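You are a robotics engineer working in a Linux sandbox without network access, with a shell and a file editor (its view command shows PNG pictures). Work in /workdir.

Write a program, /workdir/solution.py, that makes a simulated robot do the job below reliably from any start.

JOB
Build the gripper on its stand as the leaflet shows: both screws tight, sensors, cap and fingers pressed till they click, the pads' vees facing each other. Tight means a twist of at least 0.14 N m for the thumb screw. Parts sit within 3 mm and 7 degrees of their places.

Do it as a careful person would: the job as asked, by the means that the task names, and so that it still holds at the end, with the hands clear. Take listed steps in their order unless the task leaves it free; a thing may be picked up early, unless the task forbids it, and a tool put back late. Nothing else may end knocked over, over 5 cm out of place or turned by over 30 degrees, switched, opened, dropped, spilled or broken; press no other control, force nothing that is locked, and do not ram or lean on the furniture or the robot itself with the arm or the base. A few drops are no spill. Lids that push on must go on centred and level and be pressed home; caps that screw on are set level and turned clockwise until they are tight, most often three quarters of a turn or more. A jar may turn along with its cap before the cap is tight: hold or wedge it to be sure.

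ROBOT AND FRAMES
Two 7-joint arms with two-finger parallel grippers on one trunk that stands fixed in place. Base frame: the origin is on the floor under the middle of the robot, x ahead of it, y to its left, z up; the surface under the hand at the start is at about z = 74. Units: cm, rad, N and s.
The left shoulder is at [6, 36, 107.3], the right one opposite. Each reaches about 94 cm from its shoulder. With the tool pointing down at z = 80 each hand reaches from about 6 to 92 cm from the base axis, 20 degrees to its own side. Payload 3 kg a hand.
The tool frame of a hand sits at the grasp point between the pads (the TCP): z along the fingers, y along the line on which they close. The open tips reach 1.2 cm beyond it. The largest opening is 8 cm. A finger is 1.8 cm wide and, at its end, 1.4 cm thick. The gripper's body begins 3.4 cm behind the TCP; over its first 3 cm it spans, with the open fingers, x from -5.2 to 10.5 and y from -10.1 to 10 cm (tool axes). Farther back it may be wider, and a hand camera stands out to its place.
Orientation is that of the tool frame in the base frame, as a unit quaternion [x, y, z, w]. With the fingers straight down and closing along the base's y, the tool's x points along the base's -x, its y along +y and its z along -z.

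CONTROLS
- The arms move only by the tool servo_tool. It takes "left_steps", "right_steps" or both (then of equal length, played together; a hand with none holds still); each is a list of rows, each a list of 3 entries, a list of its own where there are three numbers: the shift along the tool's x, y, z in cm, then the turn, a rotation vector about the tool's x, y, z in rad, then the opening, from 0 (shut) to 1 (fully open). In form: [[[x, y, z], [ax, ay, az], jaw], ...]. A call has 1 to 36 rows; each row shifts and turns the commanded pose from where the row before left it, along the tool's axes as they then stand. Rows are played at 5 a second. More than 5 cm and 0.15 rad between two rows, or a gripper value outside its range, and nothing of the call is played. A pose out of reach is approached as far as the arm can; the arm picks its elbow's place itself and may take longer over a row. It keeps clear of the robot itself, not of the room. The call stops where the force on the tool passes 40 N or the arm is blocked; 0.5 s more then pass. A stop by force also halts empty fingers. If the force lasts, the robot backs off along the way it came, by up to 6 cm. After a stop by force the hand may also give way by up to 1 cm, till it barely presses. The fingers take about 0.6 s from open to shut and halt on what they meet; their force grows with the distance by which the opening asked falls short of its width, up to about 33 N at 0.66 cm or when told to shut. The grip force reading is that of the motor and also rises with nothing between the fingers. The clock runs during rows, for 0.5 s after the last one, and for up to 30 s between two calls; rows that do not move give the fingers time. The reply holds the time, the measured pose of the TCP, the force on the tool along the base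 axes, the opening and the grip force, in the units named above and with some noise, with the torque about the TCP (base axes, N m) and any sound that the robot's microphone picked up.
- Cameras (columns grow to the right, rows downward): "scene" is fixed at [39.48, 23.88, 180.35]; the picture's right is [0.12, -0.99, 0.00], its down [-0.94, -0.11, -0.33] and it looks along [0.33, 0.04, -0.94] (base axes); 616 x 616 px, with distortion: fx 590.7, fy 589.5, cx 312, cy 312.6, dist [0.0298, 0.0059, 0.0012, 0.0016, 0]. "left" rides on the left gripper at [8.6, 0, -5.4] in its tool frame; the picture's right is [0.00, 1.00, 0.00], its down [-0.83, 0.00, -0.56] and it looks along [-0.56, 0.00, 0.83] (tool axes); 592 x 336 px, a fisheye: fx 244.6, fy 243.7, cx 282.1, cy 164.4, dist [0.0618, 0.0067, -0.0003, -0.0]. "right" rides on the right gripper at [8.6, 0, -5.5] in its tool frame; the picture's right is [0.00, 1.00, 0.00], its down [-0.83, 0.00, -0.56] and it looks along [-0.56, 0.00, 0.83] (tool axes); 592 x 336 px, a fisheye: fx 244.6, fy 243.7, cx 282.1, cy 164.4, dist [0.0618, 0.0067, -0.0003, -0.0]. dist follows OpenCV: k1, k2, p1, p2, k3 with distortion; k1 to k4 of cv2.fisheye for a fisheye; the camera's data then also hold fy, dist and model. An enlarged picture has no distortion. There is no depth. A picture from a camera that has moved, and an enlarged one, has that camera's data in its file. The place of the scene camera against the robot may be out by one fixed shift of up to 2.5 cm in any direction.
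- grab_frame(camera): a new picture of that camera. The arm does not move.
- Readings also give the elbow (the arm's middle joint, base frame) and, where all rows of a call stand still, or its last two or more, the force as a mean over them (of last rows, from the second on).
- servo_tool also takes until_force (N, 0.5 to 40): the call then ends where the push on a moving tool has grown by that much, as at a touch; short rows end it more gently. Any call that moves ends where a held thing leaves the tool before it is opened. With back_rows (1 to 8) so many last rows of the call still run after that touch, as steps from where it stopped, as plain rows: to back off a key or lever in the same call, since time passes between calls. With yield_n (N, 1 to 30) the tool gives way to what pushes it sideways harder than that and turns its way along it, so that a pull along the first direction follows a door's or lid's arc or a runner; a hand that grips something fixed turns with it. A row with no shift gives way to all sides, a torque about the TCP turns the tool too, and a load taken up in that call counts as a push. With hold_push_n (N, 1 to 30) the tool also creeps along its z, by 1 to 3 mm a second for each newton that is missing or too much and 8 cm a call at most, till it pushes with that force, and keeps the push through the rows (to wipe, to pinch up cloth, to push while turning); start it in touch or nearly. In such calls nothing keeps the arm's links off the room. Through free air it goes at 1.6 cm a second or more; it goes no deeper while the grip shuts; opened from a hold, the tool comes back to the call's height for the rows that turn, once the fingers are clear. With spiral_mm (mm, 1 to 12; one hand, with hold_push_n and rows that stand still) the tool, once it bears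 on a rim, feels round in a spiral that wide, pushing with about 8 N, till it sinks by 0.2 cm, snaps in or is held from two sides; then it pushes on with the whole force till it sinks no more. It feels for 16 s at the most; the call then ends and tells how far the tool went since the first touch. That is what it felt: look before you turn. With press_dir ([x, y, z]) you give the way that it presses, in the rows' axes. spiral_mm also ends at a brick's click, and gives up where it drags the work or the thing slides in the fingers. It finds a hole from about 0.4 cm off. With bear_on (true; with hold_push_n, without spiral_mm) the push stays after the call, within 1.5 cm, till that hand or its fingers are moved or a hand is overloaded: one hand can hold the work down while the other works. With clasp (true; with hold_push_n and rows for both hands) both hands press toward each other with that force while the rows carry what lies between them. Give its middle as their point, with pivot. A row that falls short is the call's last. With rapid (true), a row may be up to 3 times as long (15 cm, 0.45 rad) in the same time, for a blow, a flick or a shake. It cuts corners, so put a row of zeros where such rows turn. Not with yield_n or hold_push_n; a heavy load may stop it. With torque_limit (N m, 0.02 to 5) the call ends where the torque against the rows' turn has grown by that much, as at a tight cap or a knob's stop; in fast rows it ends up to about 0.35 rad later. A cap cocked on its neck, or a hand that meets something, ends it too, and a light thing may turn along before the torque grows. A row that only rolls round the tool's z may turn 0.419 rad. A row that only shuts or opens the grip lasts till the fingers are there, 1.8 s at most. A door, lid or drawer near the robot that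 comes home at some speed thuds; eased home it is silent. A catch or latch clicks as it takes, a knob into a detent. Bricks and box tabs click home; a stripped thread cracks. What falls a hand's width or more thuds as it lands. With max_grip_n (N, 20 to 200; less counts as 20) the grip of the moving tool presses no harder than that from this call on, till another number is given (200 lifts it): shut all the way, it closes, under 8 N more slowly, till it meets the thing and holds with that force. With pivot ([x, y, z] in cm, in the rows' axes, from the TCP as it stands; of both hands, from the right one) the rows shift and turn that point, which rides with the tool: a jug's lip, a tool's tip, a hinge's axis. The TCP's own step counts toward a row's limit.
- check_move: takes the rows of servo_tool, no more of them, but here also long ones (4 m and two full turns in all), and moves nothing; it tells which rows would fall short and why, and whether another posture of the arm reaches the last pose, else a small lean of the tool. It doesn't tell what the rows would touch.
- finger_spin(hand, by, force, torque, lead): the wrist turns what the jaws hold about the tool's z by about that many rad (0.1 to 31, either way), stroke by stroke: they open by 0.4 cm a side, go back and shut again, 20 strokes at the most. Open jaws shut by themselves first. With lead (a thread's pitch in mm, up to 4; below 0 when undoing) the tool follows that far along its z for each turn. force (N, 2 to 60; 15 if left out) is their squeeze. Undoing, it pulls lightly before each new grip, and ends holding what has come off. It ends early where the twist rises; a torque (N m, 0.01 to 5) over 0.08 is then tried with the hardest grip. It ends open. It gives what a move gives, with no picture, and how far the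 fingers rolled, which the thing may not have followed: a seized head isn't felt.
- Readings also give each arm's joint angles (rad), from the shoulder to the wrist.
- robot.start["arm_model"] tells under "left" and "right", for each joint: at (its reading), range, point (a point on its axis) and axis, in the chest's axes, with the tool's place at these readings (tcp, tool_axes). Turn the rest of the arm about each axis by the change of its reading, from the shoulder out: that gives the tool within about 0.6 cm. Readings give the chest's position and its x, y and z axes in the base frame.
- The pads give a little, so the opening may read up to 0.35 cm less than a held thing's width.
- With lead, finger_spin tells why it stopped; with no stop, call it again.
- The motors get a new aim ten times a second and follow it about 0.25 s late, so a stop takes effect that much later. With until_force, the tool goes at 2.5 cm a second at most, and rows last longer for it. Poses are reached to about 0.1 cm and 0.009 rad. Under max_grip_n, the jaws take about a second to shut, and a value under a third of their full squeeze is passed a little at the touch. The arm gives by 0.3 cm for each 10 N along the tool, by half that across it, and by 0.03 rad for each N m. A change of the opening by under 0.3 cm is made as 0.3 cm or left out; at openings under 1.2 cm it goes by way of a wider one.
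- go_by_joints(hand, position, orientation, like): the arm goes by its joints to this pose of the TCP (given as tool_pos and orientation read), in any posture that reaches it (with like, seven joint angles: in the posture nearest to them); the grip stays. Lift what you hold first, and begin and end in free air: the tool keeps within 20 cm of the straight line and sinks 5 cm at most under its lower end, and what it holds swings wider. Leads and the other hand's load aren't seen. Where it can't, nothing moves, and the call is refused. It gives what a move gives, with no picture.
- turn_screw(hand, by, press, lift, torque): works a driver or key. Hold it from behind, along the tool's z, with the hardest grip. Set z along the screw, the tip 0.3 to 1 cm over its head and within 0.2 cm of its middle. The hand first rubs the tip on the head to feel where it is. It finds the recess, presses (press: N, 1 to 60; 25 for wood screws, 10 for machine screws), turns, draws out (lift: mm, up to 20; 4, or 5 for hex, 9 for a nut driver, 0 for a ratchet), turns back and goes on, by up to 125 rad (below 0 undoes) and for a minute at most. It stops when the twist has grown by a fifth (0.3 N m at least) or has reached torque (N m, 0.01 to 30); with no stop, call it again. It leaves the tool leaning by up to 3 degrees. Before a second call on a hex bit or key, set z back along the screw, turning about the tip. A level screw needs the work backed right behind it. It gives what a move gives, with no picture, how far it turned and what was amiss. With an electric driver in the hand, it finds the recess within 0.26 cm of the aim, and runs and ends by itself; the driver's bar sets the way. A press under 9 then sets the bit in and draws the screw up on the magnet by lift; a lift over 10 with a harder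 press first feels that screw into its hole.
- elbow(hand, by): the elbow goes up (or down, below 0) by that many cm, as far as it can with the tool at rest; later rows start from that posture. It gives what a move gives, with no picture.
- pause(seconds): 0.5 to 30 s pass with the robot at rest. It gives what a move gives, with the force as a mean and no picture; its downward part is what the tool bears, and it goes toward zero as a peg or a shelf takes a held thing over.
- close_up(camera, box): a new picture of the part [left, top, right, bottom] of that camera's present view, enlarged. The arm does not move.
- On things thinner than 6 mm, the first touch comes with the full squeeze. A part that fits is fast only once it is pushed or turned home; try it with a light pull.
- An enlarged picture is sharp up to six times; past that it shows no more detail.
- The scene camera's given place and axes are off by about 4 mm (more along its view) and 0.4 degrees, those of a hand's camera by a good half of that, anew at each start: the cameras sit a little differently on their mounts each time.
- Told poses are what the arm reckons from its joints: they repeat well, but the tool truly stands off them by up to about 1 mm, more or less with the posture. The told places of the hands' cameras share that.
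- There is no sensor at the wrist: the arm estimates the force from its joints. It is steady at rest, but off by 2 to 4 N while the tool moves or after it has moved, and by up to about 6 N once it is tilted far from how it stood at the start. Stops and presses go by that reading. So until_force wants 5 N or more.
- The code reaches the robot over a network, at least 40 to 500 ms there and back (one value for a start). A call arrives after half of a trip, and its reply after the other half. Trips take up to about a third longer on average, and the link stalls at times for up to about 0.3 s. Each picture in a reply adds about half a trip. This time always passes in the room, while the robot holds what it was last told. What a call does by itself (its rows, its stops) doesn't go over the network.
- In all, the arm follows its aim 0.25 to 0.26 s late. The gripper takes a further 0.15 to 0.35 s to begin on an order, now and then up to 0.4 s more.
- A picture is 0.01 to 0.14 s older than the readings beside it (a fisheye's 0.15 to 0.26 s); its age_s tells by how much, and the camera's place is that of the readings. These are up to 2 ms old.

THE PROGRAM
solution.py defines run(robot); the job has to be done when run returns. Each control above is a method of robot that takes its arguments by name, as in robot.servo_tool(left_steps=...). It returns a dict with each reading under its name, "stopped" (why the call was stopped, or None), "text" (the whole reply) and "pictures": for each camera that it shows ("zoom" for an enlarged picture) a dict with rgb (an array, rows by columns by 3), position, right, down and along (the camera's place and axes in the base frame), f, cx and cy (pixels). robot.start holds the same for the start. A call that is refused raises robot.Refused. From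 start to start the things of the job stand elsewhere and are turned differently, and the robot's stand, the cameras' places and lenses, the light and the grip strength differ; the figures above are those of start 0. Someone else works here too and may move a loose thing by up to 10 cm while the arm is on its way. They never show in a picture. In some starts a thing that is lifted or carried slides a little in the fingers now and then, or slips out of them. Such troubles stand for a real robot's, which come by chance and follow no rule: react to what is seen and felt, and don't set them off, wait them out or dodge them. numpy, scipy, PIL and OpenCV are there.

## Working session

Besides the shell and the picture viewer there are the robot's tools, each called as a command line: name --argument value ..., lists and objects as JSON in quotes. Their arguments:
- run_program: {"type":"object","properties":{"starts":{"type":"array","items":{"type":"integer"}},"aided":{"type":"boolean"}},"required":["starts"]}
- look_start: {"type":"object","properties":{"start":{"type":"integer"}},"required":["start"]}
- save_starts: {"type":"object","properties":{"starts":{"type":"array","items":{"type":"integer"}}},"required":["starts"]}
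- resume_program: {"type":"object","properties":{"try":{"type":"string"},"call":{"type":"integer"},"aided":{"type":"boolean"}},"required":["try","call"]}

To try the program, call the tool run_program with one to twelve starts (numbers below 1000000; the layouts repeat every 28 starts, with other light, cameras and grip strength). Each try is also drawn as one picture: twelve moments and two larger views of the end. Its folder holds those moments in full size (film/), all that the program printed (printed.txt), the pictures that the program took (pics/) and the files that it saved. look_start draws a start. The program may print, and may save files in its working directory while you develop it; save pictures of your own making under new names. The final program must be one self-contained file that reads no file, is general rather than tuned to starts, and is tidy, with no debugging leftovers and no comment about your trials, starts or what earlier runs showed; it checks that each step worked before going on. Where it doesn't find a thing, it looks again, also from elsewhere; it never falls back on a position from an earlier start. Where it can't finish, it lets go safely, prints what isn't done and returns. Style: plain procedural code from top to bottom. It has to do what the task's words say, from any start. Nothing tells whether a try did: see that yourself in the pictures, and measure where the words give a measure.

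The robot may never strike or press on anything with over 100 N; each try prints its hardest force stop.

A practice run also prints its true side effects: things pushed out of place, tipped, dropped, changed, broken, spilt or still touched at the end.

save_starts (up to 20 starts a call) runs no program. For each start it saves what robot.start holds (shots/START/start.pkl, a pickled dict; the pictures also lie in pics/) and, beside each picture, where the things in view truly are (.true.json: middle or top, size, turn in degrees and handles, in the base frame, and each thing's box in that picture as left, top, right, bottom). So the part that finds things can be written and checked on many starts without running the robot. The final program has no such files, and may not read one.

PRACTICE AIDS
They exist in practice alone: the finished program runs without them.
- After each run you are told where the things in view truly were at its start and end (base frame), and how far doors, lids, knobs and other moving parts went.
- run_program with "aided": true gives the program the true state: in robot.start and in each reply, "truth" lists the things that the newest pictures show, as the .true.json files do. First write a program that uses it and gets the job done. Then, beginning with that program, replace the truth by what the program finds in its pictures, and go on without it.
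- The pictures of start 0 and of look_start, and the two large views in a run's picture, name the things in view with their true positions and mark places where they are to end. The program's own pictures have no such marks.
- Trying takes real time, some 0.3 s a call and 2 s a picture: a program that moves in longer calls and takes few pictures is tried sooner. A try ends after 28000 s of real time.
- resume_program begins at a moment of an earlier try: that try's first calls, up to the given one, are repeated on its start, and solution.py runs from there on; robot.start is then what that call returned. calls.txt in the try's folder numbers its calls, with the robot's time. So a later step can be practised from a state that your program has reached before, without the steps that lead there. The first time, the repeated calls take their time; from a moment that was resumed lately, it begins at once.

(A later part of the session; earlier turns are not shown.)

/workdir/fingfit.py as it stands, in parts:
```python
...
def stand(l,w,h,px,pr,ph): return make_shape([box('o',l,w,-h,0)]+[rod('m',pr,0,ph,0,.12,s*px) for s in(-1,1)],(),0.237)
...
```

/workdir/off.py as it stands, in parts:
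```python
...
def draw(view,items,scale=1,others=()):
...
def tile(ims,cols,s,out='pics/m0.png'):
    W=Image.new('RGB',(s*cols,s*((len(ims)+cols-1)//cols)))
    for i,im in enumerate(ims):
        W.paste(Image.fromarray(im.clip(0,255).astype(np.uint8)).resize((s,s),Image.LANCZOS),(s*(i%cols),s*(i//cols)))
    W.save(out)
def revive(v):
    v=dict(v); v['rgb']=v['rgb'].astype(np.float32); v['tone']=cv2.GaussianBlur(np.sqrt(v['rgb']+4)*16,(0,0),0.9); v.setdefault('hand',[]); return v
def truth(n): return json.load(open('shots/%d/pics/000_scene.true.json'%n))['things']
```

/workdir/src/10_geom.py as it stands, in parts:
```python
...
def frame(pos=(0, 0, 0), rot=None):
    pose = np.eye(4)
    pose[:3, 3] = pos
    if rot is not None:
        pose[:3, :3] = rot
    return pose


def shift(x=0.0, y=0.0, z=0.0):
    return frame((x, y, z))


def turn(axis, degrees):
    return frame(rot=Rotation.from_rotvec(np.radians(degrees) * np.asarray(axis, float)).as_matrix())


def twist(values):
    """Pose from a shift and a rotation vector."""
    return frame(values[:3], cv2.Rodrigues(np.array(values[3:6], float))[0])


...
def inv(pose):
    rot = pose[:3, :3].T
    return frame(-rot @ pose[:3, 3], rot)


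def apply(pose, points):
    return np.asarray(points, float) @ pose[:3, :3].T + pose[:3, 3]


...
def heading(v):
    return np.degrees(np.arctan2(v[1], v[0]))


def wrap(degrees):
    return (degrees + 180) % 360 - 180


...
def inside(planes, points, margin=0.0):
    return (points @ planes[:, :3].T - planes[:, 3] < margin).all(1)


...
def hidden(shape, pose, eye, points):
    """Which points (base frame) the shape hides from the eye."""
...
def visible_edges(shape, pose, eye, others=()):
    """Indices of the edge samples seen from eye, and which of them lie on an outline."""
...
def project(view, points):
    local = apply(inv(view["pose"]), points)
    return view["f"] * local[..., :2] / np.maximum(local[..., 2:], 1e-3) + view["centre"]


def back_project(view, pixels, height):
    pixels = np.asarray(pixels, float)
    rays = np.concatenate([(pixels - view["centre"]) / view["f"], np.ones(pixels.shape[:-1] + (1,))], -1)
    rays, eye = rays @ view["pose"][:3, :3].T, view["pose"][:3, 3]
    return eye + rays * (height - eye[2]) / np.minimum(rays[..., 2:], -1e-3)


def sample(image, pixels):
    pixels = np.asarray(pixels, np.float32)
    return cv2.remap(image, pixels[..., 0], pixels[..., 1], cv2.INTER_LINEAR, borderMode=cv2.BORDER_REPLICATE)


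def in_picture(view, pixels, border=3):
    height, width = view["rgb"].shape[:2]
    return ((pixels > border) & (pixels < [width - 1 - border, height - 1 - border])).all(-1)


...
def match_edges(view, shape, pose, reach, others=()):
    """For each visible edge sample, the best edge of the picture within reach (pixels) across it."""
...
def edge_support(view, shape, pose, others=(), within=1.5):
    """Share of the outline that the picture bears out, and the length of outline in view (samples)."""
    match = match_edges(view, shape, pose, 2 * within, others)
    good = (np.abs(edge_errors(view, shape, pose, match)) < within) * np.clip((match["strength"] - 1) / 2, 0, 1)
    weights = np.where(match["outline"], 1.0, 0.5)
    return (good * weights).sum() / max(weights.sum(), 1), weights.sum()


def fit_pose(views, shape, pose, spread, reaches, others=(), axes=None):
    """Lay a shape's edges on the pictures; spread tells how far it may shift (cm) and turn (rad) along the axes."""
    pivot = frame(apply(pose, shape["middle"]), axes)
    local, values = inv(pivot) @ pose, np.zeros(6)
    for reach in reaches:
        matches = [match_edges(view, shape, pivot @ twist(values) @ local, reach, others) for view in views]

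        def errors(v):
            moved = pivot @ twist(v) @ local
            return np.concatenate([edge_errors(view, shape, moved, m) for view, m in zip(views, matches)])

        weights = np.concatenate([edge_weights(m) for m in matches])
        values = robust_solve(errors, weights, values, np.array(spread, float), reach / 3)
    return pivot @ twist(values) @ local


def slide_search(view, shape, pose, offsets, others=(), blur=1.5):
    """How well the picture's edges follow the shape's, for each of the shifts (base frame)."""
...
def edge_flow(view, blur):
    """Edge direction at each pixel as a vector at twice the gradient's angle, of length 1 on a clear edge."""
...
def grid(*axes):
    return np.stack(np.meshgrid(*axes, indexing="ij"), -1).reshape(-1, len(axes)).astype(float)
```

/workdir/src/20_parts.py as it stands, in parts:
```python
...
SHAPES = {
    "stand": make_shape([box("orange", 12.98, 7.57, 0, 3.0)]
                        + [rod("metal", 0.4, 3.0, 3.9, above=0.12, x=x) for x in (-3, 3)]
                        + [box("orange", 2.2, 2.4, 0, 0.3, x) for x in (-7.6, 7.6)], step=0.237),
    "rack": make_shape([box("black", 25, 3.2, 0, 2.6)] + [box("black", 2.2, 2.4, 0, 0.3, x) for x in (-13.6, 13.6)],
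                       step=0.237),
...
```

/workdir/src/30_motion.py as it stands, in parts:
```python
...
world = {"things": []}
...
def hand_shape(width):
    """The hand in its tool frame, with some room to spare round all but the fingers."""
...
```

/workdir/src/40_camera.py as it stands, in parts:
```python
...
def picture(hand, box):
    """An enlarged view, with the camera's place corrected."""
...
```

run_program --starts '[31,41,44,52,29,38,39,45,50,55]'

```text
start 31: the program ran to its end; ended at 62 s after 30 calls; force stops 0; side effects: none; picture: runs/014_start31/film.png
truly, at the start (base frame, cm): gripper housing middle [58.5, 19.0, 76.4], turned 82.0 degrees; steel piston middle [67.7, 23.9, 75.8], turned -62.0 degrees; brass bush middle [74.2, 24.9, 74.5], turned -154.0 degrees; red wedge middle [67.1, 28.4, 74.6], turned 5.0 degrees; base jaw middle [74.1, -26.9, 75.6], turned 104.0 degrees; orange vee pad middle [63.5, 1.5, 74.9], turned -154.0 degrees; base jaw middle [74.1, -5.2, 75.6], turned 58.0 degrees; orange vee pad middle [57.1, -29.1, 74.9], turned -22.0 degrees; cover plate middle [71.4, 45.5, 75.4], turned -72.0 degrees; blue finger middle [81.1, 18.0, 74.9], turned 99.0 degrees; blue finger middle [86.7, -22.7, 74.9], turned -54.0 degrees; thumb screw middle [81.0, -7.4, 74.8], turned -150.0 degrees; yellow sensor middle [68.2, -34.4, 74.6], turned 5.0 degrees; thumb screw middle [61.8, -24.0, 74.8], turned -57.0 degrees; yellow sensor middle [60.2, 8.4, 74.6], turned 124.0 degrees; grease cap middle [66.7, -26.0, 77.0], turned -90.0 degrees
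truly, at the end (base frame, cm): gripper housing middle [58.5, 19.0, 76.4], turned 82.0 degrees; steel piston middle [67.7, 23.9, 75.8], turned -62.0 degrees; brass bush middle [74.2, 24.9, 74.5], turned -154.0 degrees; red wedge middle [67.1, 28.4, 74.6], turned 5.0 degrees; base jaw middle [74.1, -26.9, 75.6], turned 104.0 degrees; orange vee pad middle [63.5, 1.5, 74.9], turned -154.0 degrees; base jaw middle [74.1, -5.2, 75.6], turned 58.0 degrees; orange vee pad middle [57.1, -29.1, 74.9], turned -22.0 degrees; cover plate middle [71.4, 45.5, 75.4], turned -72.0 degrees; blue finger middle [81.1, 18.0, 74.9], turned 99.0 degrees; blue finger middle [86.7, -22.7, 74.9], turned -54.0 degrees; thumb screw middle [81.0, -7.4, 74.8], turned -150.0 degrees; yellow sensor middle [68.2, -34.4, 74.6], turned 5.0 degrees; thumb screw middle [61.8, -24.0, 74.8], turned -57.0 degrees; yellow sensor middle [60.2, 8.4, 74.6], turned 124.0 degrees; grease cap middle [66.7, -26.0, 77.0], turned -90.0 degrees
left 0.7 [-0.08  0.12  0.16]
right 0.67 [ 0.02 -0.1  -0.36]

start 41: the program ran to its end; ended at 59 s after 30 calls; force stops 0; side effects: none; picture: runs/014_start41/film.png
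truly, at the start (base frame, cm): gripper housing middle [82.0, 29.4, 76.4], turned -83.0 degrees; steel piston middle [81.5, -9.0, 75.8], turned 151.0 degrees; brass bush middle [60.8, 5.1, 74.5], turned 59.0 degrees; red wedge middle [77.1, 13.4, 74.6], turned 129.0 degrees; base jaw middle [72.9, -25.7, 75.6], turned -18.0 degrees; orange vee pad middle [79.7, -33.3, 74.9], turned -92.0 degrees; base jaw middle [76.0, -39.4, 75.6], turned -62.0 degrees; orange vee pad middle [58.0, -22.8, 74.9], turned 66.0 degrees; cover plate middle [71.2, 27.3, 75.4], turned -87.0 degrees; blue finger middle [62.6, -8.1, 74.9], turned 16.0 degrees; blue finger middle [79.9, -17.1, 74.9], turned -103.0 degrees; thumb screw middle [56.1, -35.8, 74.8], turned -107.0 degrees; yellow sensor middle [57.6, -12.8, 74.6], turned 159.0 degrees; thumb screw middle [55.7, -1.4, 74.8], turned -108.0 degrees; yellow sensor middle [72.6, -46.9, 74.6], turned 175.0 degrees; grease cap middle [66.7, -41.0, 77.0], turned -90.0 degrees
truly, at the end (base frame, cm): gripper housing middle [82.0, 29.4, 76.4], turned -83.0 degrees; steel piston middle [81.5, -9.0, 75.8], turned 151.0 degrees; brass bush middle [60.8, 5.1, 74.5], turned 59.0 degrees; red wedge middle [77.1, 13.4, 74.6], turned 129.0 degrees; base jaw middle [72.9, -25.7, 75.6], turned -18.0 degrees; orange vee pad middle [79.7, -33.3, 74.9], turned -92.0 degrees; base jaw middle [76.0, -39.4, 75.6], turned -62.0 degrees; orange vee pad middle [58.0, -22.8, 74.9], turned 66.0 degrees; cover plate middle [71.2, 27.3, 75.4], turned -87.0 degrees; blue finger middle [62.6, -8.1, 74.9], turned 16.0 degrees; blue finger middle [79.9, -17.1, 74.9], turned -103.0 degrees; thumb screw middle [56.1, -35.8, 74.8], turned -107.0 degrees; yellow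 sensor middle [57.6, -12.8, 74.6], turned 159.0 degrees; thumb screw middle [55.7, -1.4, 74.8], turned -108.0 degrees; yellow sensor middle [72.6, -46.9, 74.6], turned 175.0 degrees; grease cap middle [66.7, -41.0, 77.0], turned -90.0 degrees
left 0.75 [-0.04  0.35 -0.26]
right 0.66 [-0.29  0.17 -0.57]

start 44: the program ran to its end; ended at 58 s after 30 calls; force stops 0; side effects: none; picture: runs/014_start44/film.png
truly, at the start (base frame, cm): gripper housing middle [74.0, 20.5, 76.4], turned 91.0 degrees; steel piston middle [68.2, 19.1, 75.8], turned -178.0 degrees; brass bush middle [65.9, -2.7, 74.5], turned 40.0 degrees; red wedge middle [58.9, 26.7, 74.6], turned 97.0 degrees; base jaw middle [83.7, 3.4, 75.6], turned 3.0 degrees; orange vee pad middle [64.4, -29.0, 74.9], turned -126.0 degrees; base jaw middle [60.5, -6.1, 75.6], turned 166.0 degrees; orange vee pad middle [80.7, -17.4, 74.9], turned -68.0 degrees; cover plate middle [67.5, 35.0, 74.2], turned -94.0 degrees; blue finger middle [63.4, -19.9, 74.9], turned -82.0 degrees; blue finger middle [82.2, -36.1, 74.9], turned -36.0 degrees; thumb screw middle [60.9, -22.9, 74.7], turned 164.0 degrees; yellow sensor middle [77.7, -9.3, 74.9], turned -26.0 degrees; thumb screw middle [85.0, -14.3, 74.8], turned -92.0 degrees; yellow sensor middle [63.0, -43.0, 74.6], turned -24.0 degrees; grease cap middle [71.7, -36.0, 77.0], turned -90.0 degrees
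truly, at the end (base frame, cm): gripper housing middle [74.0, 20.5, 76.4], turned 91.0 degrees; steel piston middle [68.2, 19.1, 75.8], turned -178.0 degrees; brass bush middle [65.9, -2.7, 74.5], turned 40.0 degrees; red wedge middle [58.9, 26.7, 74.6], turned 97.0 degrees; base jaw middle [83.7, 3.4, 75.6], turned 3.0 degrees; orange vee pad middle [64.4, -29.0, 74.9], turned -126.0 degrees; base jaw middle [60.5, -6.1, 75.6], turned 166.0 degrees; orange vee pad middle [80.7, -17.4, 74.9], turned -68.0 degrees; cover plate middle [67.5, 35.0, 74.2], turned -94.0 degrees; blue finger middle [63.4, -19.9, 74.9], turned -82.0 degrees; blue finger middle [82.2, -36.1, 74.9], turned -36.0 degrees; thumb screw middle [60.9, -22.9, 74.7], turned 164.0 degrees; yellow sensor middle [77.7, -9.3, 74.9], turned -26.0 degrees; thumb screw middle [85.0, -14.3, 74.8], turned -92.0 degrees; yellow sensor middle [63.0, -43.0, 74.6], turned -24.0 degrees; grease cap middle [71.7, -36.0, 77.0], turned -90.0 degrees
left 0.73 [-0.09  0.12  0.08]
right 0.77 [-0.31  0.15 -0.25]

start 52: the program ran to its end; ended at 54 s after 30 calls; force stops 0; side effects: none; picture: runs/014_start52/film.png
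truly, at the start (base frame, cm): gripper housing middle [66.6, 45.7, 76.4], turned -170.0 degrees; steel piston middle [62.2, 53.5, 75.8], turned -57.0 degrees; brass bush middle [62.4, 34.7, 74.5], turned 115.0 degrees; red wedge middle [82.2, 27.1, 74.6], turned 85.0 degrees; base jaw middle [75.0, -11.0, 75.6], turned 91.0 degrees; orange vee pad middle [60.7, 2.3, 74.9], turned 61.0 degrees; base jaw middle [68.6, -21.9, 75.6], turned 20.0 degrees; orange vee pad middle [63.4, 22.3, 74.9], turned 76.0 degrees; cover plate middle [69.6, 56.6, 75.4], turned -85.0 degrees; blue finger middle [57.8, 16.5, 74.9], turned -5.0 degrees; blue finger middle [80.1, 34.9, 74.9], turned -176.0 degrees; thumb screw middle [61.8, 29.2, 74.7], turned -141.0 degrees; yellow sensor middle [56.1, 24.5, 74.6], turned 69.0 degrees; thumb screw middle [82.9, 30.4, 74.8], turned 83.0 degrees; yellow sensor middle [56.9, -6.9, 74.6], turned -50.0 degrees; grease cap middle [66.7, -11.0, 77.0], turned -90.0 degrees
truly, at the end (base frame, cm): gripper housing middle [66.6, 45.7, 76.4], turned -170.0 degrees; steel piston middle [62.2, 53.5, 75.8], turned -57.0 degrees; brass bush middle [62.4, 34.7, 74.5], turned 115.0 degrees; red wedge middle [82.2, 27.1, 74.6], turned 85.0 degrees; base jaw middle [75.0, -11.0, 75.6], turned 91.0 degrees; orange vee pad middle [60.7, 2.3, 74.9], turned 61.0 degrees; base jaw middle [68.6, -21.9, 75.6], turned 20.0 degrees; orange vee pad middle [63.4, 22.3, 74.9], turned 76.0 degrees; cover plate middle [69.6, 56.6, 75.4], turned -85.0 degrees; blue finger middle [57.8, 16.5, 74.9], turned -5.0 degrees; blue finger middle [80.1, 34.9, 74.9], turned -176.0 degrees; thumb screw middle [61.8, 29.2, 74.7], turned -141.0 degrees; yellow sensor middle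 [56.1, 24.5, 74.6], turned 69.0 degrees; thumb screw middle [82.9, 30.4, 74.8], turned 83.0 degrees; yellow sensor middle [56.9, -6.9, 74.6], turned -50.0 degrees; grease cap middle [66.7, -11.0, 77.0], turned -90.0 degrees
left 0.71 [ 0.05 -0.1  -0.38]
right 0.63 [ 0.14 -0.05 -0.04]

start 29: the program ran to its end; ended at 62 s after 30 calls; force stops 0; side effects: none; picture: runs/014_start29/film.png
truly, at the start (base frame, cm): gripper housing middle [79.7, 35.1, 76.4], turned 114.0 degrees; steel piston middle [70.7, 43.9, 75.8], turned 44.0 degrees; brass bush middle [60.9, 21.5, 74.5], turned -83.0 degrees; red wedge middle [88.2, 23.5, 74.6], turned -122.0 degrees; base jaw middle [64.1, 6.8, 75.6], turned -56.0 degrees; orange vee pad middle [62.2, -2.9, 74.9], turned -139.0 degrees; base jaw middle [63.3, 14.6, 75.6], turned 165.0 degrees; orange vee pad middle [65.1, -7.8, 74.9], turned 123.0 degrees; cover plate middle [82.0, 49.9, 74.2], turned -76.0 degrees; blue finger middle [69.8, 18.2, 74.9], turned 102.0 degrees; blue finger middle [80.2, -5.2, 74.9], turned -37.0 degrees; thumb screw middle [69.1, 25.3, 74.7], turned 43.0 degrees; yellow sensor middle [78.9, -16.4, 74.6], turned -89.0 degrees; thumb screw middle [80.4, 28.4, 74.7], turned 134.0 degrees; yellow sensor middle [62.0, -24.2, 74.6], turned -92.0 degrees; grease cap middle [71.7, -21.0, 77.0], turned -90.0 degrees
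truly, at the end (base frame, cm): gripper housing middle [79.7, 35.1, 76.4], turned 114.0 degrees; steel piston middle [70.7, 43.9, 75.8], turned 44.0 degrees; brass bush middle [60.9, 21.5, 74.5], turned -83.0 degrees; red wedge middle [88.2, 23.5, 74.6], turned -122.0 degrees; base jaw middle [64.1, 6.8, 75.6], turned -56.0 degrees; orange vee pad middle [62.2, -2.9, 74.9], turned -139.0 degrees; base jaw middle [63.3, 14.6, 75.6], turned 165.0 degrees; orange vee pad middle [65.1, -7.8, 74.9], turned 123.0 degrees; cover plate middle [82.0, 49.9, 74.2], turned -76.0 degrees; blue finger middle [69.8, 18.2, 74.9], turned 102.0 degrees; blue finger middle [80.2, -5.2, 74.9], turned -37.0 degrees; thumb screw middle [69.1, 25.3, 74.7], turned 43.0 degrees; yellow sensor middle [78.9, -16.4, 74.6], turned -89.0 degrees; thumb screw middle [80.4, 28.4, 74.7], turned 134.0 degrees; yellow sensor middle [62.0, -24.2, 74.6], turned -92.0 degrees; grease cap middle [71.7, -21.0, 77.0], turned -90.0 degrees
left 0.72 [0.1  0.1  0.14]
right 0.73 [-0.09  0.02  0.11]

start 38: the program ran to its end; ended at 57 s after 30 calls; force stops 0; side effects: none; picture: runs/014_start38/film.png
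truly, at the start (base frame, cm): gripper housing middle [72.0, 25.1, 76.4], turned -103.0 degrees; steel piston middle [73.2, 14.0, 75.8], turned 42.0 degrees; brass bush middle [84.7, 26.2, 74.5], turned 126.0 degrees; red wedge middle [68.0, 14.8, 74.6], turned 54.0 degrees; base jaw middle [66.7, 3.5, 75.6], turned -46.0 degrees; orange vee pad middle [65.8, -2.3, 74.9], turned -162.0 degrees; base jaw middle [78.8, -14.7, 75.6], turned 144.0 degrees; orange vee pad middle [64.6, -7.2, 74.9], turned -117.0 degrees; cover plate middle [87.0, 40.8, 74.2], turned -128.0 degrees; blue finger middle [63.1, -21.3, 74.9], turned -158.0 degrees; blue finger middle [63.9, -33.6, 74.9], turned 38.0 degrees; thumb screw middle [84.3, -31.8, 74.8], turned -68.0 degrees; yellow sensor middle [61.5, 9.2, 74.6], turned -137.0 degrees; thumb screw middle [60.7, -5.5, 74.7], turned 81.0 degrees; yellow sensor middle [80.7, -21.8, 74.6], turned -112.0 degrees; grease cap middle [71.7, -31.0, 77.0], turned -90.0 degrees
truly, at the end (base frame, cm): gripper housing middle [72.0, 25.1, 76.4], turned -103.0 degrees; steel piston middle [73.2, 14.0, 75.8], turned 42.0 degrees; brass bush middle [84.7, 26.2, 74.5], turned 126.0 degrees; red wedge middle [68.0, 14.8, 74.6], turned 54.0 degrees; base jaw middle [66.7, 3.5, 75.6], turned -46.0 degrees; orange vee pad middle [65.8, -2.3, 74.9], turned -162.0 degrees; base jaw middle [78.8, -14.7, 75.6], turned 144.0 degrees; orange vee pad middle [64.6, -7.2, 74.9], turned -117.0 degrees; cover plate middle [87.0, 40.8, 74.2], turned -128.0 degrees; blue finger middle [63.1, -21.3, 74.9], turned -158.0 degrees; blue finger middle [63.9, -33.6, 74.9], turned 38.0 degrees; thumb screw middle [84.3, -31.8, 74.8], turned -68.0 degrees; yellow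 sensor middle [61.5, 9.2, 74.6], turned -137.0 degrees; thumb screw middle [60.7, -5.5, 74.7], turned 81.0 degrees; yellow sensor middle [80.7, -21.8, 74.6], turned -112.0 degrees; grease cap middle [71.7, -31.0, 77.0], turned -90.0 degrees
left 0.77 [ 0.11 -0.17 -0.28]
right 0.74 [-0.13  0.19 -0.49]

start 39: the program ran to its end; ended at 55 s after 30 calls; force stops 0; side effects: none; picture: runs/014_start39/film.png
truly, at the start (base frame, cm): gripper housing middle [71.9, 21.6, 76.4], turned -100.0 degrees; steel piston middle [74.8, 30.6, 75.8], turned -144.0 degrees; brass bush middle [62.9, 35.7, 74.5], turned -25.0 degrees; red wedge middle [63.2, 23.4, 74.6], turned 170.0 degrees; base jaw middle [58.8, 13.9, 75.6], turned 42.0 degrees; orange vee pad middle [77.4, -22.0, 74.9], turned 72.0 degrees; base jaw middle [76.4, -5.7, 75.6], turned 71.0 degrees; orange vee pad middle [61.4, -33.7, 74.9], turned 71.0 degrees; cover plate middle [81.9, 42.2, 74.2], turned -87.0 degrees; blue finger middle [61.4, -4.1, 74.9], turned -51.0 degrees; blue finger middle [71.7, -11.9, 74.9], turned -155.0 degrees; thumb screw middle [58.9, 3.1, 74.7], turned 113.0 degrees; yellow sensor middle [60.1, -11.2, 74.6], turned 101.0 degrees; thumb screw middle [77.5, -34.8, 74.7], turned -158.0 degrees; yellow sensor middle [70.5, -27.9, 74.6], turned -153.0 degrees; grease cap middle [66.7, -31.0, 77.0], turned -90.0 degrees
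truly, at the end (base frame, cm): gripper housing middle [71.9, 21.6, 76.4], turned -100.0 degrees; steel piston middle [74.8, 30.6, 75.8], turned -144.0 degrees; brass bush middle [62.9, 35.7, 74.5], turned -25.0 degrees; red wedge middle [63.2, 23.4, 74.6], turned 170.0 degrees; base jaw middle [58.8, 13.9, 75.6], turned 42.0 degrees; orange vee pad middle [77.4, -22.0, 74.9], turned 72.0 degrees; base jaw middle [76.4, -5.7, 75.6], turned 71.0 degrees; orange vee pad middle [61.4, -33.7, 74.9], turned 71.0 degrees; cover plate middle [81.9, 42.2, 74.2], turned -87.0 degrees; blue finger middle [61.4, -4.1, 74.9], turned -51.0 degrees; blue finger middle [71.7, -11.9, 74.9], turned -155.0 degrees; thumb screw middle [58.9, 3.1, 74.7], turned 113.0 degrees; yellow sensor middle [60.1, -11.2, 74.6], turned 101.0 degrees; thumb screw middle [77.5, -34.8, 74.7], turned -158.0 degrees; yellow sensor middle [70.5, -27.9, 74.6], turned -153.0 degrees; grease cap middle [66.7, -31.0, 77.0], turned -90.0 degrees
left 0.76 [ 0.23 -0.04 -0.1 ]
right 0.72 [-0.    0.3  -0.05]

start 45: the program ran to its end; ended at 67 s after 30 calls; force stops 0; side effects: none; picture: runs/014_start45/film.png
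truly, at the start (base frame, cm): gripper housing middle [82.5, 31.1, 76.4], turned -80.0 degrees; steel piston middle [61.3, 18.3, 75.8], turned -2.0 degrees; brass bush middle [70.0, 21.8, 74.5], turned -31.0 degrees; red wedge middle [67.9, 28.1, 74.6], turned -38.0 degrees; base jaw middle [66.2, 6.3, 75.6], turned 136.0 degrees; orange vee pad middle [64.3, 13.7, 74.9], turned -68.0 degrees; base jaw middle [86.1, -22.9, 75.6], turned 11.0 degrees; orange vee pad middle [83.2, 0.9, 74.9], turned -139.0 degrees; cover plate middle [65.3, 44.5, 74.2], turned -78.0 degrees; blue finger middle [69.5, 15.0, 74.9], turned 96.0 degrees; blue finger middle [77.5, -14.0, 74.9], turned 81.0 degrees; thumb screw middle [81.6, -11.1, 74.7], turned 157.0 degrees; yellow sensor middle [61.7, -6.6, 74.6], turned -178.0 degrees; thumb screw middle [84.8, 8.2, 74.7], turned 117.0 degrees; yellow sensor middle [61.1, -21.1, 74.6], turned -4.0 degrees; grease cap middle [71.7, -21.0, 77.0], turned -90.0 degrees
truly, at the end (base frame, cm): gripper housing middle [82.5, 31.1, 76.4], turned -80.0 degrees; steel piston middle [61.3, 18.3, 75.8], turned -2.0 degrees; brass bush middle [70.0, 21.8, 74.5], turned -31.0 degrees; red wedge middle [67.9, 28.1, 74.6], turned -38.0 degrees; base jaw middle [66.2, 6.3, 75.6], turned 136.0 degrees; orange vee pad middle [64.3, 13.7, 74.9], turned -68.0 degrees; base jaw middle [86.1, -22.9, 75.6], turned 11.0 degrees; orange vee pad middle [83.2, 0.9, 74.9], turned -139.0 degrees; cover plate middle [65.3, 44.5, 74.2], turned -78.0 degrees; blue finger middle [69.5, 15.0, 74.9], turned 96.0 degrees; blue finger middle [77.5, -14.0, 74.9], turned 81.0 degrees; thumb screw middle [81.6, -11.1, 74.7], turned 157.0 degrees; yellow sensor middle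 [61.7, -6.6, 74.6], turned -178.0 degrees; thumb screw middle [84.8, 8.2, 74.7], turned 117.0 degrees; yellow sensor middle [61.1, -21.1, 74.6], turned -4.0 degrees; grease cap middle [71.7, -21.0, 77.0], turned -90.0 degrees
left 0.81 [ 0.11  0.05 -0.54]
right 0.74 [-0.01 -0.05  0.36]

start 50: the program ran to its end; ended at 70 s after 30 calls; force stops 0; side effects: none; picture: runs/014_start50/film.png
truly, at the start (base frame, cm): gripper housing middle [75.0, 10.5, 76.4], turned 102.0 degrees; steel piston middle [60.8, 13.8, 75.8], turned 19.0 degrees; brass bush middle [58.1, -16.2, 74.5], turned -149.0 degrees; red wedge middle [64.7, 20.8, 74.6], turned 149.0 degrees; base jaw middle [81.5, -30.5, 75.6], turned 6.0 degrees; orange vee pad middle [74.5, -28.1, 74.9], turned -103.0 degrees; base jaw middle [57.8, -0.4, 75.6], turned -23.0 degrees; orange vee pad middle [59.4, -36.3, 74.9], turned -165.0 degrees; cover plate middle [60.1, 31.4, 74.2], turned -62.0 degrees; blue finger middle [80.0, -10.2, 74.9], turned -113.0 degrees; blue finger middle [81.1, -20.8, 74.9], turned 124.0 degrees; thumb screw middle [73.0, -42.8, 74.8], turned -56.0 degrees; yellow sensor middle [63.5, -0.5, 74.6], turned -139.0 degrees; thumb screw middle [53.0, 1.4, 74.8], turned -141.0 degrees; yellow sensor middle [70.9, -36.1, 74.6], turned 40.0 degrees; grease cap middle [66.7, -41.0, 77.0], turned -90.0 degrees
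truly, at the end (base frame, cm): gripper housing middle [75.0, 10.5, 76.4], turned 102.0 degrees; steel piston middle [60.8, 13.8, 75.8], turned 19.0 degrees; brass bush middle [58.1, -16.2, 74.5], turned -149.0 degrees; red wedge middle [64.7, 20.8, 74.6], turned 149.0 degrees; base jaw middle [81.5, -30.5, 75.6], turned 6.0 degrees; orange vee pad middle [74.5, -28.1, 74.9], turned -103.0 degrees; base jaw middle [57.8, -0.4, 75.6], turned -23.0 degrees; orange vee pad middle [59.4, -36.3, 74.9], turned -165.0 degrees; cover plate middle [60.1, 31.4, 74.2], turned -62.0 degrees; blue finger middle [80.0, -10.2, 74.9], turned -113.0 degrees; blue finger middle [81.1, -20.8, 74.9], turned 124.0 degrees; thumb screw middle [73.0, -42.8, 74.8], turned -56.0 degrees; yellow sensor middle [63.5, -0.5, 74.6], turned -139.0 degrees; thumb screw middle [53.0, 1.4, 74.8], turned -141.0 degrees; yellow sensor middle [70.9, -36.1, 74.6], turned 40.0 degrees; grease cap middle [66.7, -41.0, 77.0], turned -90.0 degrees
left 0.75 [-0.17  0.05  0.11]
right 0.74 [ 0.03  0.09 -0.55]

start 55: the program ran to its end; ended at 58 s after 30 calls; force stops 0; side effects: none; picture: runs/014_start55/film.png
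truly, at the start (base frame, cm): gripper housing middle [78.9, 9.8, 76.4], turned 104.0 degrees; steel piston middle [67.5, 10.6, 75.8], turned 133.0 degrees; brass bush middle [66.0, 4.5, 74.5], turned -56.0 degrees; red wedge middle [71.3, 38.4, 74.6], turned 62.0 degrees; base jaw middle [62.7, -11.9, 75.6], turned 152.0 degrees; orange vee pad middle [57.3, -37.2, 74.9], turned -120.0 degrees; base jaw middle [84.6, -23.0, 75.6], turned -121.0 degrees; orange vee pad middle [78.7, -20.8, 74.9], turned -136.0 degrees; cover plate middle [78.1, 26.4, 74.2], turned -113.0 degrees; blue finger middle [71.2, -33.5, 74.9], turned -151.0 degrees; blue finger middle [59.6, -26.2, 74.9], turned 125.0 degrees; thumb screw middle [75.8, -42.6, 74.7], turned -112.0 degrees; yellow sensor middle [81.4, -2.7, 74.6], turned 103.0 degrees; thumb screw middle [78.2, -8.3, 74.7], turned 128.0 degrees; yellow sensor middle [58.8, 1.5, 74.6], turned 40.0 degrees; grease cap middle [66.7, -41.0, 77.0], turned -90.0 degrees
truly, at the end (base frame, cm): gripper housing middle [78.9, 9.8, 76.4], turned 104.0 degrees; steel piston middle [67.5, 10.6, 75.8], turned 133.0 degrees; brass bush middle [66.0, 4.5, 74.5], turned -56.0 degrees; red wedge middle [71.3, 38.4, 74.6], turned 62.0 degrees; base jaw middle [62.7, -11.9, 75.6], turned 152.0 degrees; orange vee pad middle [57.3, -37.2, 74.9], turned -120.0 degrees; base jaw middle [84.6, -23.0, 75.6], turned -121.0 degrees; orange vee pad middle [78.7, -20.8, 74.9], turned -136.0 degrees; cover plate middle [78.1, 26.4, 74.2], turned -113.0 degrees; blue finger middle [71.2, -33.5, 74.9], turned -151.0 degrees; blue finger middle [59.6, -26.2, 74.9], turned 125.0 degrees; thumb screw middle [75.8, -42.6, 74.7], turned -112.0 degrees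; yellow sensor middle [81.4, -2.7, 74.6], turned 103.0 degrees; thumb screw middle [78.2, -8.3, 74.7], turned 128.0 degrees; yellow sensor middle [58.8, 1.5, 74.6], turned 40.0 degrees; grease cap middle [66.7, -41.0, 77.0], turned -90.0 degrees
left 0.72 [-0.2   0.15 -0.  ]
right 0.76 [ 0.1  -0.07  0.2 ]
```

```bash
cd /workdir && cat > v.py <<'E'
from off import *
from collections import defaultdict
C=defaultdict(list); ims=[]
for f in sorted(glob.glob('runs/014_*/D.pkl')):
    n=int(f.split('start')[1].split('/')[0]); D=pickle.load(open(f,'rb')); T=truth(n%28)
    for k,v in enumerate(D['survey']):
        v=revive(v); g=back_project(v,grid(np.arange(0,592,8),np.arange(0,592,8)),74)
        m=(g[:,0]>54)&(g[:,0]<84)&(g[:,1]>-35)
        px=grid(np.arange(0,592,8),np.arange(0,592,8))[m].astype(int)
        bg=np.median(v['rgb'][px[:,1],px[:,0]],0)
        C['bg'].append(np.r_[np.log(bg[0]/bg[1]),np.log(bg[2]/bg[1]),bg.mean()])
        for t in T:
            c=np.array(t['centre']); r=1.3 if max(t['size'])<5 else 2
            p=project(v,c+np.c_[grid(np.arange(-r,r,.1),np.arange(-r,r,.1)),np.zeros(len(np.arange(-r,r,.1))**2)])
            if not in_picture(v,p).all(): continue
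            l=np.log((sample(v['rgb'],p[None])[0]+8)/(bg+8)); ft=np.c_[l[:,0]-l[:,1],l[:,2]-l[:,1],l.mean(1)]
            d=np.hypot(ft[:,0],ft[:,1]) if not any(w in t['name'] for w in('jaw','cover','housing','piston','screw')) else abs(ft[:,2])
            C[t['name']].append(np.median(ft[np.argsort(-d)[:int(len(d)*.22)]],0))
            if any(w in t['name'] for w in('piston','screw')) and len(ims)<200:
                q=project(v,c).astype(int); 
                if 40<q.min() and q.max()<552: ims.append(v['rgb'][q[1]-40:q[1]+40,q[0]-40:q[0]+40])
for k,v in C.items(): print(k,len(v),np.min(v,0),np.median(v,0),np.max(v,0))
tile(ims[:60],12,130)
E
python3 v.py
```

```text
bg 60 [  0.    -0.19 122.  ] [  0.06  -0.12 150.33] [  0.17  -0.04 191.  ]
brass bush 23 [ 0.1  -0.85 -0.97] [ 0.13 -0.57 -0.47] [ 0.24 -0.4   0.14]
base jaw 44 [-0.08  0.06 -2.11] [-0.03  0.11 -1.58] [ 0.07  0.15 -0.93]
orange vee pad 45 [ 0.56 -0.54 -1.33] [ 0.76 -0.33 -0.41] [ 1.05 -0.19 -0.16]
blue finger 41 [-0.62  0.58 -1.05] [-0.4   0.67 -0.31] [-0.24  0.78 -0.1 ]
thumb screw 46 [-0.08 -0.05 -0.85] [-0.02 -0.01 -0.46] [0.03 0.13 0.44]
gripper housing 21 [-0.12  0.1  -1.39] [-0.08  0.13 -0.63] [-0.05  0.26 -0.37]
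steel piston 24 [-0.08 -0.01 -0.44] [-0.03  0.04 -0.24] [-0.01  0.13  0.64]
red wedge 24 [ 1.3  -0.06 -1.07] [ 1.4  -0.02 -0.91] [ 1.52  0.04 -0.71]
cover plate 21 [-0.06  0.   -0.76] [-0.03  0.05 -0.27] [-0.    0.11  0.56]
yellow sensor 44 [-0.04 -1.68 -0.56] [ 0.15 -1.03 -0.2 ] [ 0.19 -0.67  0.01]
grease cap 24 [-1.17 -0.58 -1.21] [-0.68 -0.38 -0.3 ] [-0.52 -0.28 -0.09]
```

View /workdir/pics/m0.png

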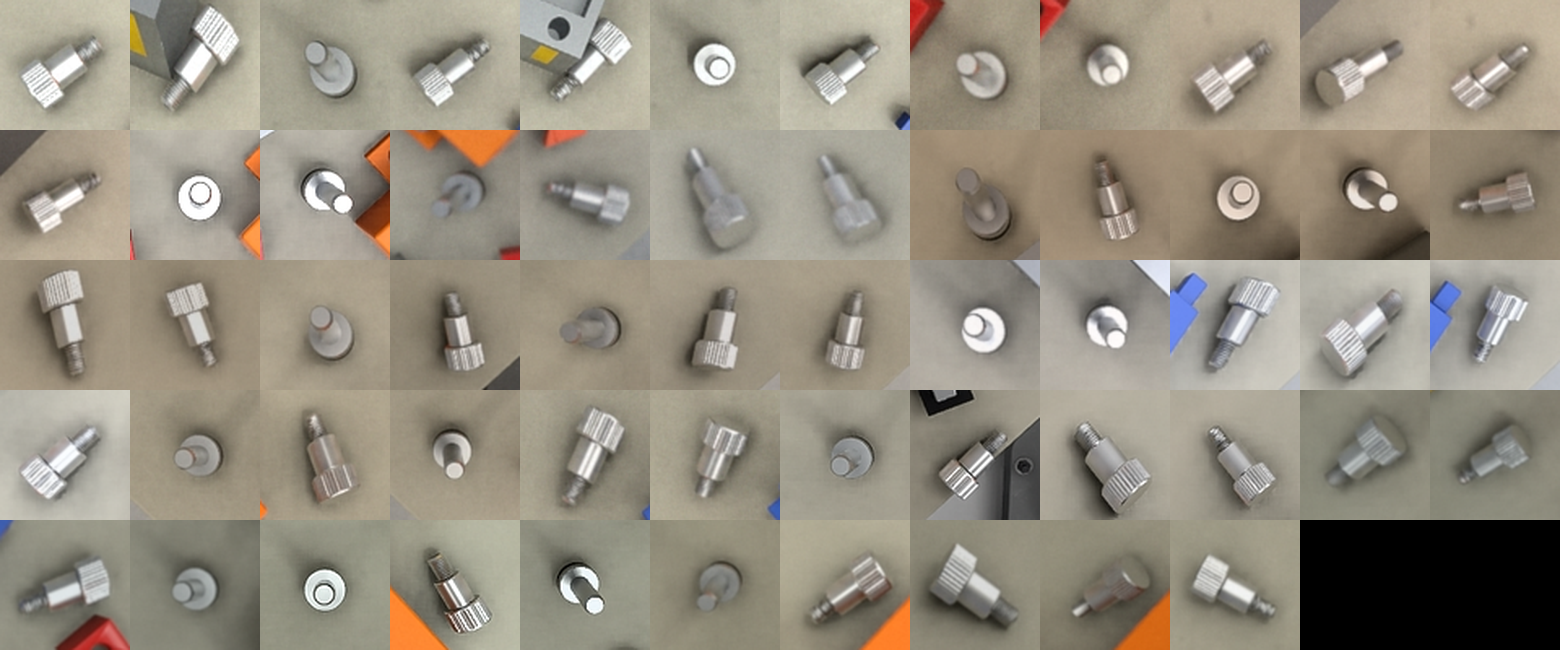

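```bash
cd /workdir && cat >> src/20_parts.py <<'E'

# How often a shape repeats itself in a turn about its z, and the ways in which it can lie (the usual one first).
REPEATS = {"stand": 2, "rack": 2, "rest": 2, "leaflet": 1, "housing": 2, "piston": 24, "bush": 24, "wedge": 2, "jaw": 1,
           "cover": 2, "screw": 24, "cap": 24, "sensor": 24, "finger": 4, "pad": 1}
LIES = {"housing": [(X, 0), (X, 90), (X, 180), (Y, 90)], "piston": [(X, 0), (Y, 100.5)], "bush": [(X, 0), (Y, 90)],
        "wedge": [(X, 0), (X, 90), (X, 180), (Y, 115)], "jaw": [(X, 0), (X, 90), (X, -90), (Y, -90), (Y, 115)],
        "screw": [(Y, 80), (Y, 180)], "cap": [(X, 0), (Y, 90), (Y, 180)], "sensor": [(Y, 90), (Y, 180)],
        "finger": [(Y, 93), (X, 0)], "pad": [(X, 0), (X, 90), (X, -90), (Y, 90), (Y, -90), (X, 180)]}


def lying(kind, way):
    """Pose of a part at rest on the plane z = 0, with its middle over the origin."""
    shape, pose = SHAPES[kind], turn(*way)
    middle = apply(pose, shape["middle"])
    return shift(-middle[0], -middle[1], -apply(pose, shape["corners"])[:, 2].min()) @ pose


def middle_of(thing):
    return apply(thing["pose"], thing["shape"]["middle"])
E
cat > src/50_find.py <<'E'


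# ------------------------------------------------------------------ finding things

HUES = {"orange": (-55, 14), "coral": (-29, 14), "red": (-5, 12), "brass": (-76, 16), "yellow": (-80, 16),
        "green": (-143, 30), "blue": (123, 30)}
MAIN_COLOUR = {"stand": "orange", "rack": "black", "rest": "black", "bush": "brass", "wedge": "red", "jaw": "black",
               "cap": "green", "sensor": "yellow", "finger": "blue", "pad": "coral"}


def ramp(values, low, high):
    return np.clip((values - low) / (high - low), 0, 1)


def table_colour(view):
    """The commonest colour of the view, which is the table's in a view from high above."""
    return np.median(view["rgb"][100:-100:4, 100:-100:4].reshape(-1, 3), 0)


def colour_map(view, colour):
    """How well each pixel suits the colour, from 0 to 1."""
    if colour not in view:
        log = np.log((cv2.GaussianBlur(view["rgb"], (0, 0), 1.0) + 8) / (view["table"] + 8)).astype(np.float32)
        red, blue, light = log[..., 0] - log[..., 1] + 0.04, log[..., 2] - log[..., 1] - 0.11, log.mean(2)
        strength = np.hypot(red, blue)
        if colour in HUES:
            hue, room = HUES[colour]
            off = np.abs(wrap(np.degrees(np.arctan2(blue, red)) - hue))
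            view[colour] = ramp(strength, 0.25, 0.45) * ramp(off, 1.5 * room, 0.75 * room)
        elif colour == "black":
            view[colour] = ramp(strength, 0.5, 0.3) * ramp(light, -0.5, -0.9)
        else:
            view[colour] = ramp(strength, 0.45, 0.25) * ramp(light, -1.7, -1.2)
    return view[colour]


def placed(things):
    return [(thing["shape"], thing["pose"]) for thing in things]


def uncovered(view, others, border=3):
    """1 where neither the hand nor a known thing is in the picture."""
    mask = np.ones(view["rgb"].shape[:2], np.float32)
    for shape, pose in view["hand"] + others:
        for solid in shape["solids"]:
            corners = apply(pose, solid["corners"])
            if apply(inv(view["pose"]), corners)[:, 2].min() > 1:
                cv2.fillConvexPoly(mask, cv2.convexHull(np.round(project(view, corners)).astype(np.int32)), 0)
    return cv2.erode(mask, np.ones((2 * border + 1,) * 2))


def likeness(views, shape, pose, others):
    """How well the pictures bear out a shape at a pose, by its edges and its colours (0 to 1)."""
    total = weight = 0
    for view in views:
        eye, hiding = view["pose"][:3, 3], view["hand"] + others
        support, length = edge_support(view, shape, pose, hiding, 1.2 + scale_at(view, pose[:3, 3]) / 50)
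        suits = []
        for solid in shape["solids"]:
            points = apply(pose, solid["skin"][::len(solid["skin"]) // 60 + 1])
            points = points + 0.15 * (points.mean(0) - points)
            points = points[in_picture(view, project(view, points))]
            for other in hiding + [({**shape, "solids": [s for s in shape["solids"] if s is not solid]}, pose)]:
                points = points[~hidden(*other, eye, points)]
            if len(points):
                suits.append((sample(colour_map(view, solid["colour"]), project(view, points)[None]).mean(),
                              len(points) * (len(solid["skin"]) // 60 + 1)))
        if suits and length:
            suit, count = np.array(suits).T
            total += length * support * np.sqrt(suit @ count / count.sum())
            weight += length
    whole = np.count_nonzero(visible_edges(shape, pose, views[0]["pose"][:3, 3])[1])
    return total / max(weight, 0.4 * whole)


def scale_at(view, point):
    """Pixels per cm."""
    return view["f"] / max(apply(inv(view["pose"]), point)[2], 1)


def views_of(views, point, border=10):
    """The views that show the point, the one that has it nearest to its middle first."""
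    showing = [view for view in views if in_picture(view, project(view, point), border)]
    return sorted(showing, key=lambda view: np.linalg.norm(project(view, point) - len(view["rgb"]) / 2))


def likely_spots(kind, views, others, area, count):
    """Places within the area (low corner, high corner) where the pictures hint at a thing of this kind."""
    shape, colour = SHAPES[kind], MAIN_COLOUR.get(kind)
    xs, ys = (np.arange(low, high, 0.4) for low, high in zip(*area))
    points = np.c_[grid(xs, ys), np.full(len(xs) * len(ys), world["table"] + min(shape["size"]) * 0.7)]
    hints, seen = np.zeros((2, len(xs), len(ys)))
    for view in views:
        hint = colour_map(view, colour or "metal") * uncovered(view, others)
        if not colour:
            hint = hint * np.linalg.norm(edge_flow(view, 1.0), axis=2)
        pixels = project(view, points).reshape(len(xs), len(ys), 2)
        inside_view = in_picture(view, pixels)
        hints += sample(cv2.blur(hint.astype(np.float32), (5, 5)), pixels) * inside_view
        seen += inside_view
    spread = min(shape["radius"], 6) / 0.4
    hints = ndimage.gaussian_filter(hints / np.maximum(seen, 1), 0.55 * spread)
    peaks = np.argwhere((hints == ndimage.maximum_filter(hints, int(spread) + 1)) & (hints > 0.15 * hints.max() + 1e-3))
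    peaks = sorted(peaks, key=lambda peak: -hints[tuple(peak)])[:count]
    return [np.array([xs[i], ys[j], world["table"]]) for i, j in peaks]


def pose_guesses(kind, views, spot, ways, others, height):
    """Poses round a spot, for each way of lying and each turn the best one, with their scores."""
    shape, guesses = SHAPES[kind], []
    views = views_of(views, spot)[:1 if shape["radius"] < 10 else 3]
    step = 0.12 + 0.025 * shape["radius"]
    reach = np.arange(-8, 9) * step if shape["radius"] < 3 else np.arange(-13, 14) * step
    offsets = grid(reach, reach, [0])
    near = [(s, p) for s, p in others if np.linalg.norm(apply(p, s["middle"]) - spot) < s["radius"] + 8]
    for way in ways if views else []:
        span = 360 / REPEATS[kind] if way[1] % 180 == 0 else 360
        for yaw in np.arange(0, span, np.degrees(2.2 * step / shape["radius"])):
            pose = frame(spot + height * Z) @ turn(Z, yaw) @ lying(kind, way)
            scores = sum(slide_search(view, shape, pose, offsets, near, round(0.6 * step * scale_at(view, spot) + 0.5))
                         for view in views)
            guesses.append((scores.max() / len(views), frame(offsets[np.argmax(scores)]) @ pose))
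    return sorted(guesses, key=lambda guess: -guess[0])


ON_TABLE = (0.5, 0.5, 0.05, 0.01, 0.01, 0.2)
PROPPED = (0.5, 0.5, 0.5, 0.15, 0.15, 0.2)


def settle(kind, views, pose, others):
    """Fit a guess to the pictures: flat on the table, or else propped up on a neighbour. Gives likeness and pose."""
    shape = SHAPES[kind]
    middle = apply(pose, shape["middle"])
    views = views_of(views, middle, -5 * shape["radius"])[:3]
    if not views:
        return 0, pose
    others = [(s, p) for s, p in others if np.linalg.norm(apply(p, s["middle"]) - middle) < s["radius"] + 14]
    first = max((0.25 + 0.04 * shape["radius"]) * scale_at(views[0], middle), 4)
    reaches = (first, 0.6 * first + 1, 0.3 * first + 2, 3)
    pose = fit_pose(views, shape, pose, ON_TABLE, reaches, others)
    best = likeness(views, shape, pose, others), pose
    corners = apply(pose, shape["skin"][::5])
    if kind in LIES or kind == "cover":
        if any(inside(solid["planes"], apply(inv(p), corners), 0.3).any() for s, p in others for solid in s["solids"]):
            pose = fit_pose(views, shape, pose, PROPPED, reaches[:1] * 2 + reaches, others)
            score = likeness(views, shape, pose, others)
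            if score > best[0] + 0.02 and apply(pose, shape["corners"])[:, 2].min() > world["table"] - 0.2:
                best = score, pose
    return best


def search(kind, views, others, area, ways, spots=8, height=0.0):
    """Likenesses and poses of what could be a thing of this kind, the best first."""
    guesses = [pose_guesses(kind, views, spot, ways, others, height)
               for spot in likely_spots(kind, views, others, area, spots)]
    best = max([group[0][0] for group in guesses if group], default=0)
    finds = [max((settle(kind, views, pose, others) for _, pose in group[:2 + len(ways)]), key=lambda find: find[0])
             for group in guesses if group and group[0][0] > 0.45 * best]
    return sorted(finds, key=lambda find: -find[0])


def find_leaflet(views, stand):
    """The leaflet stands somewhere behind the stand and faces the robot."""
    shape, guesses = SHAPES["leaflet"], []
    offsets = grid(np.arange(-14, 14, 0.6), np.arange(-40, 40, 0.8), [0])
    for yaw in np.arange(-130, -50, 2):
        pose = frame(stand[:3, 3] + 18 * X) @ turn(Z, yaw)
        scores = sum(slide_search(view, shape, pose, offsets, view["hand"], 3) for view in views)
        guesses.append((scores.max(), frame(offsets[np.argmax(scores)]) @ pose))
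    return fit_pose(views, shape, max(guesses, key=lambda guess: guess[0])[1], (2, 2, 0.05, 0.01, 0.01, 0.1), (8, 5, 3))
E
python3 - <<'E'
s=open('/workdir/src/10_geom.py').read()
s=s.replace('''matches = [match_edges(view, shape, pivot @ twist(values) @ local, reach, others) for view in views]''','''matches = [match_edges(view, shape, pivot @ twist(values) @ local, reach, view["hand"] + list(others))
                   for view in views]''')
open('/workdir/src/10_geom.py','w').write(s)
E
cat > det.py <<'E'
from off import *
NAME={'housing':'housing','piston':'piston','bush':'bush','wedge':'wedge','jaw':'jaw','pad':'pad','cover':'cover','finger':'finger','screw':'screw','sensor':'sensor','cap':'cap'}
def load(f):
    D=pickle.load(open(f,'rb'))
    for k in D:
        D[k]=[revive(v) for v in D[k]]
        for v in D[k]:
            v['hand']=[(hand_shape(8.0),v['tool'])] if 'tool' in v else []; v['table']=table_colour(v)
    return D
if __name__=='__main__':
  out={}
  for n in map(int,sys.argv[1:]):
    D=load('runs/014_start%d/D.pkl'%n); V=D['survey']; T=truth(n%28); t0=time.time()
    things=[]; area=((48,-55),(94,66)); line=''
    for kind,count in [('stand',1),('leaflet',1),('rack',1),('housing',1),('cover',1),('rest',1),('cap',1),('finger',2),('wedge',1),('pad',2),('sensor',2),('bush',1),('jaw',2),('screw',2),('piston',1)]:
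        t1=time.time()
        if kind=='leaflet':
            P=find_leaflet(D['wide'],things[0]['pose']); things.append({'kind':kind,'shape':SHAPES[kind],'pose':P}); line+=' leaf %s %.0f;'%(P[:2,3].round(),heading(P[:3,0])); continue
        F=search(kind,V,placed(things),area,LIES.get(kind,[(X,0)])[:1],height=2.2*(kind=='cap'))
        keep=[]
        for s,P in F:
            m=apply(P,SHAPES[kind]['middle'])
            if all(np.linalg.norm(m-q)>1.5 for _,_,q in keep): keep.append((s,P,m))
        line+=' %s'%kind
        for s,P,m in keep[:count]:
            things.append({'kind':kind,'shape':SHAPES[kind],'pose':P})
            e=[np.linalg.norm(m-t['centre']) for t in T if kind in t['name']]
            line+=' %.2f'%s+('(ERR %.1f)'%min(e) if e and min(e)>.3 else '')
        line+=' /%.2f;'%(keep[count][0] if len(keep)>count else 0)
    print(n,'%.0fs'%(time.time()-t0),line)
    pickle.dump([(t['kind'],t['pose']) for t in things],open('runs/014_start%d/things.pkl'%n,'wb'))
    tile([draw(v,placed(things)) for v in V+D['wide']],4,480,'pics/d%d.png'%n)
E
python3 det.py 31 & python3 det.py 44; wait
```

```text
31 19s  stand 0.00 /0.00; leaf [ 76. -30.] -130; rack 0.00 /0.00; housing 0.00 /0.00; cover 0.00(ERR 1.2) /0.00; rest 0.00 /0.00; cap 0.00 /0.00; finger 0.00 /0.00; wedge 0.00 /0.00; pad 0.00 0.00 /0.00; sensor 0.00(ERR 20.6) 0.00(ERR 0.3) /0.00; bush 0.00(ERR 59.5) /0.00; jaw 0.00(ERR 7.7) 0.00 /0.00; screw 0.00(ERR 12.7) 0.00 /0.00; piston 0.00(ERR 32.6) /0.00;
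44 20s  stand 0.00 /0.00; leaf [ 81. -40.] -130; rack 0.00 /0.00; housing 0.00(ERR 34.6) /0.00; cover 0.00(ERR 31.1) /0.00; rest 0.00 /0.00; cap 0.00 /0.00; finger 0.00 0.00 /0.00; wedge 0.00 /0.00; pad 0.00 0.00 /0.00; sensor 0.00(ERR 13.8) 0.00 /0.00; bush 0.00(ERR 14.8) /0.00; jaw 0.00 0.00 /0.00; screw 0.00(ERR 49.6) 0.00 /0.00; piston 0.00 /0.00;
```

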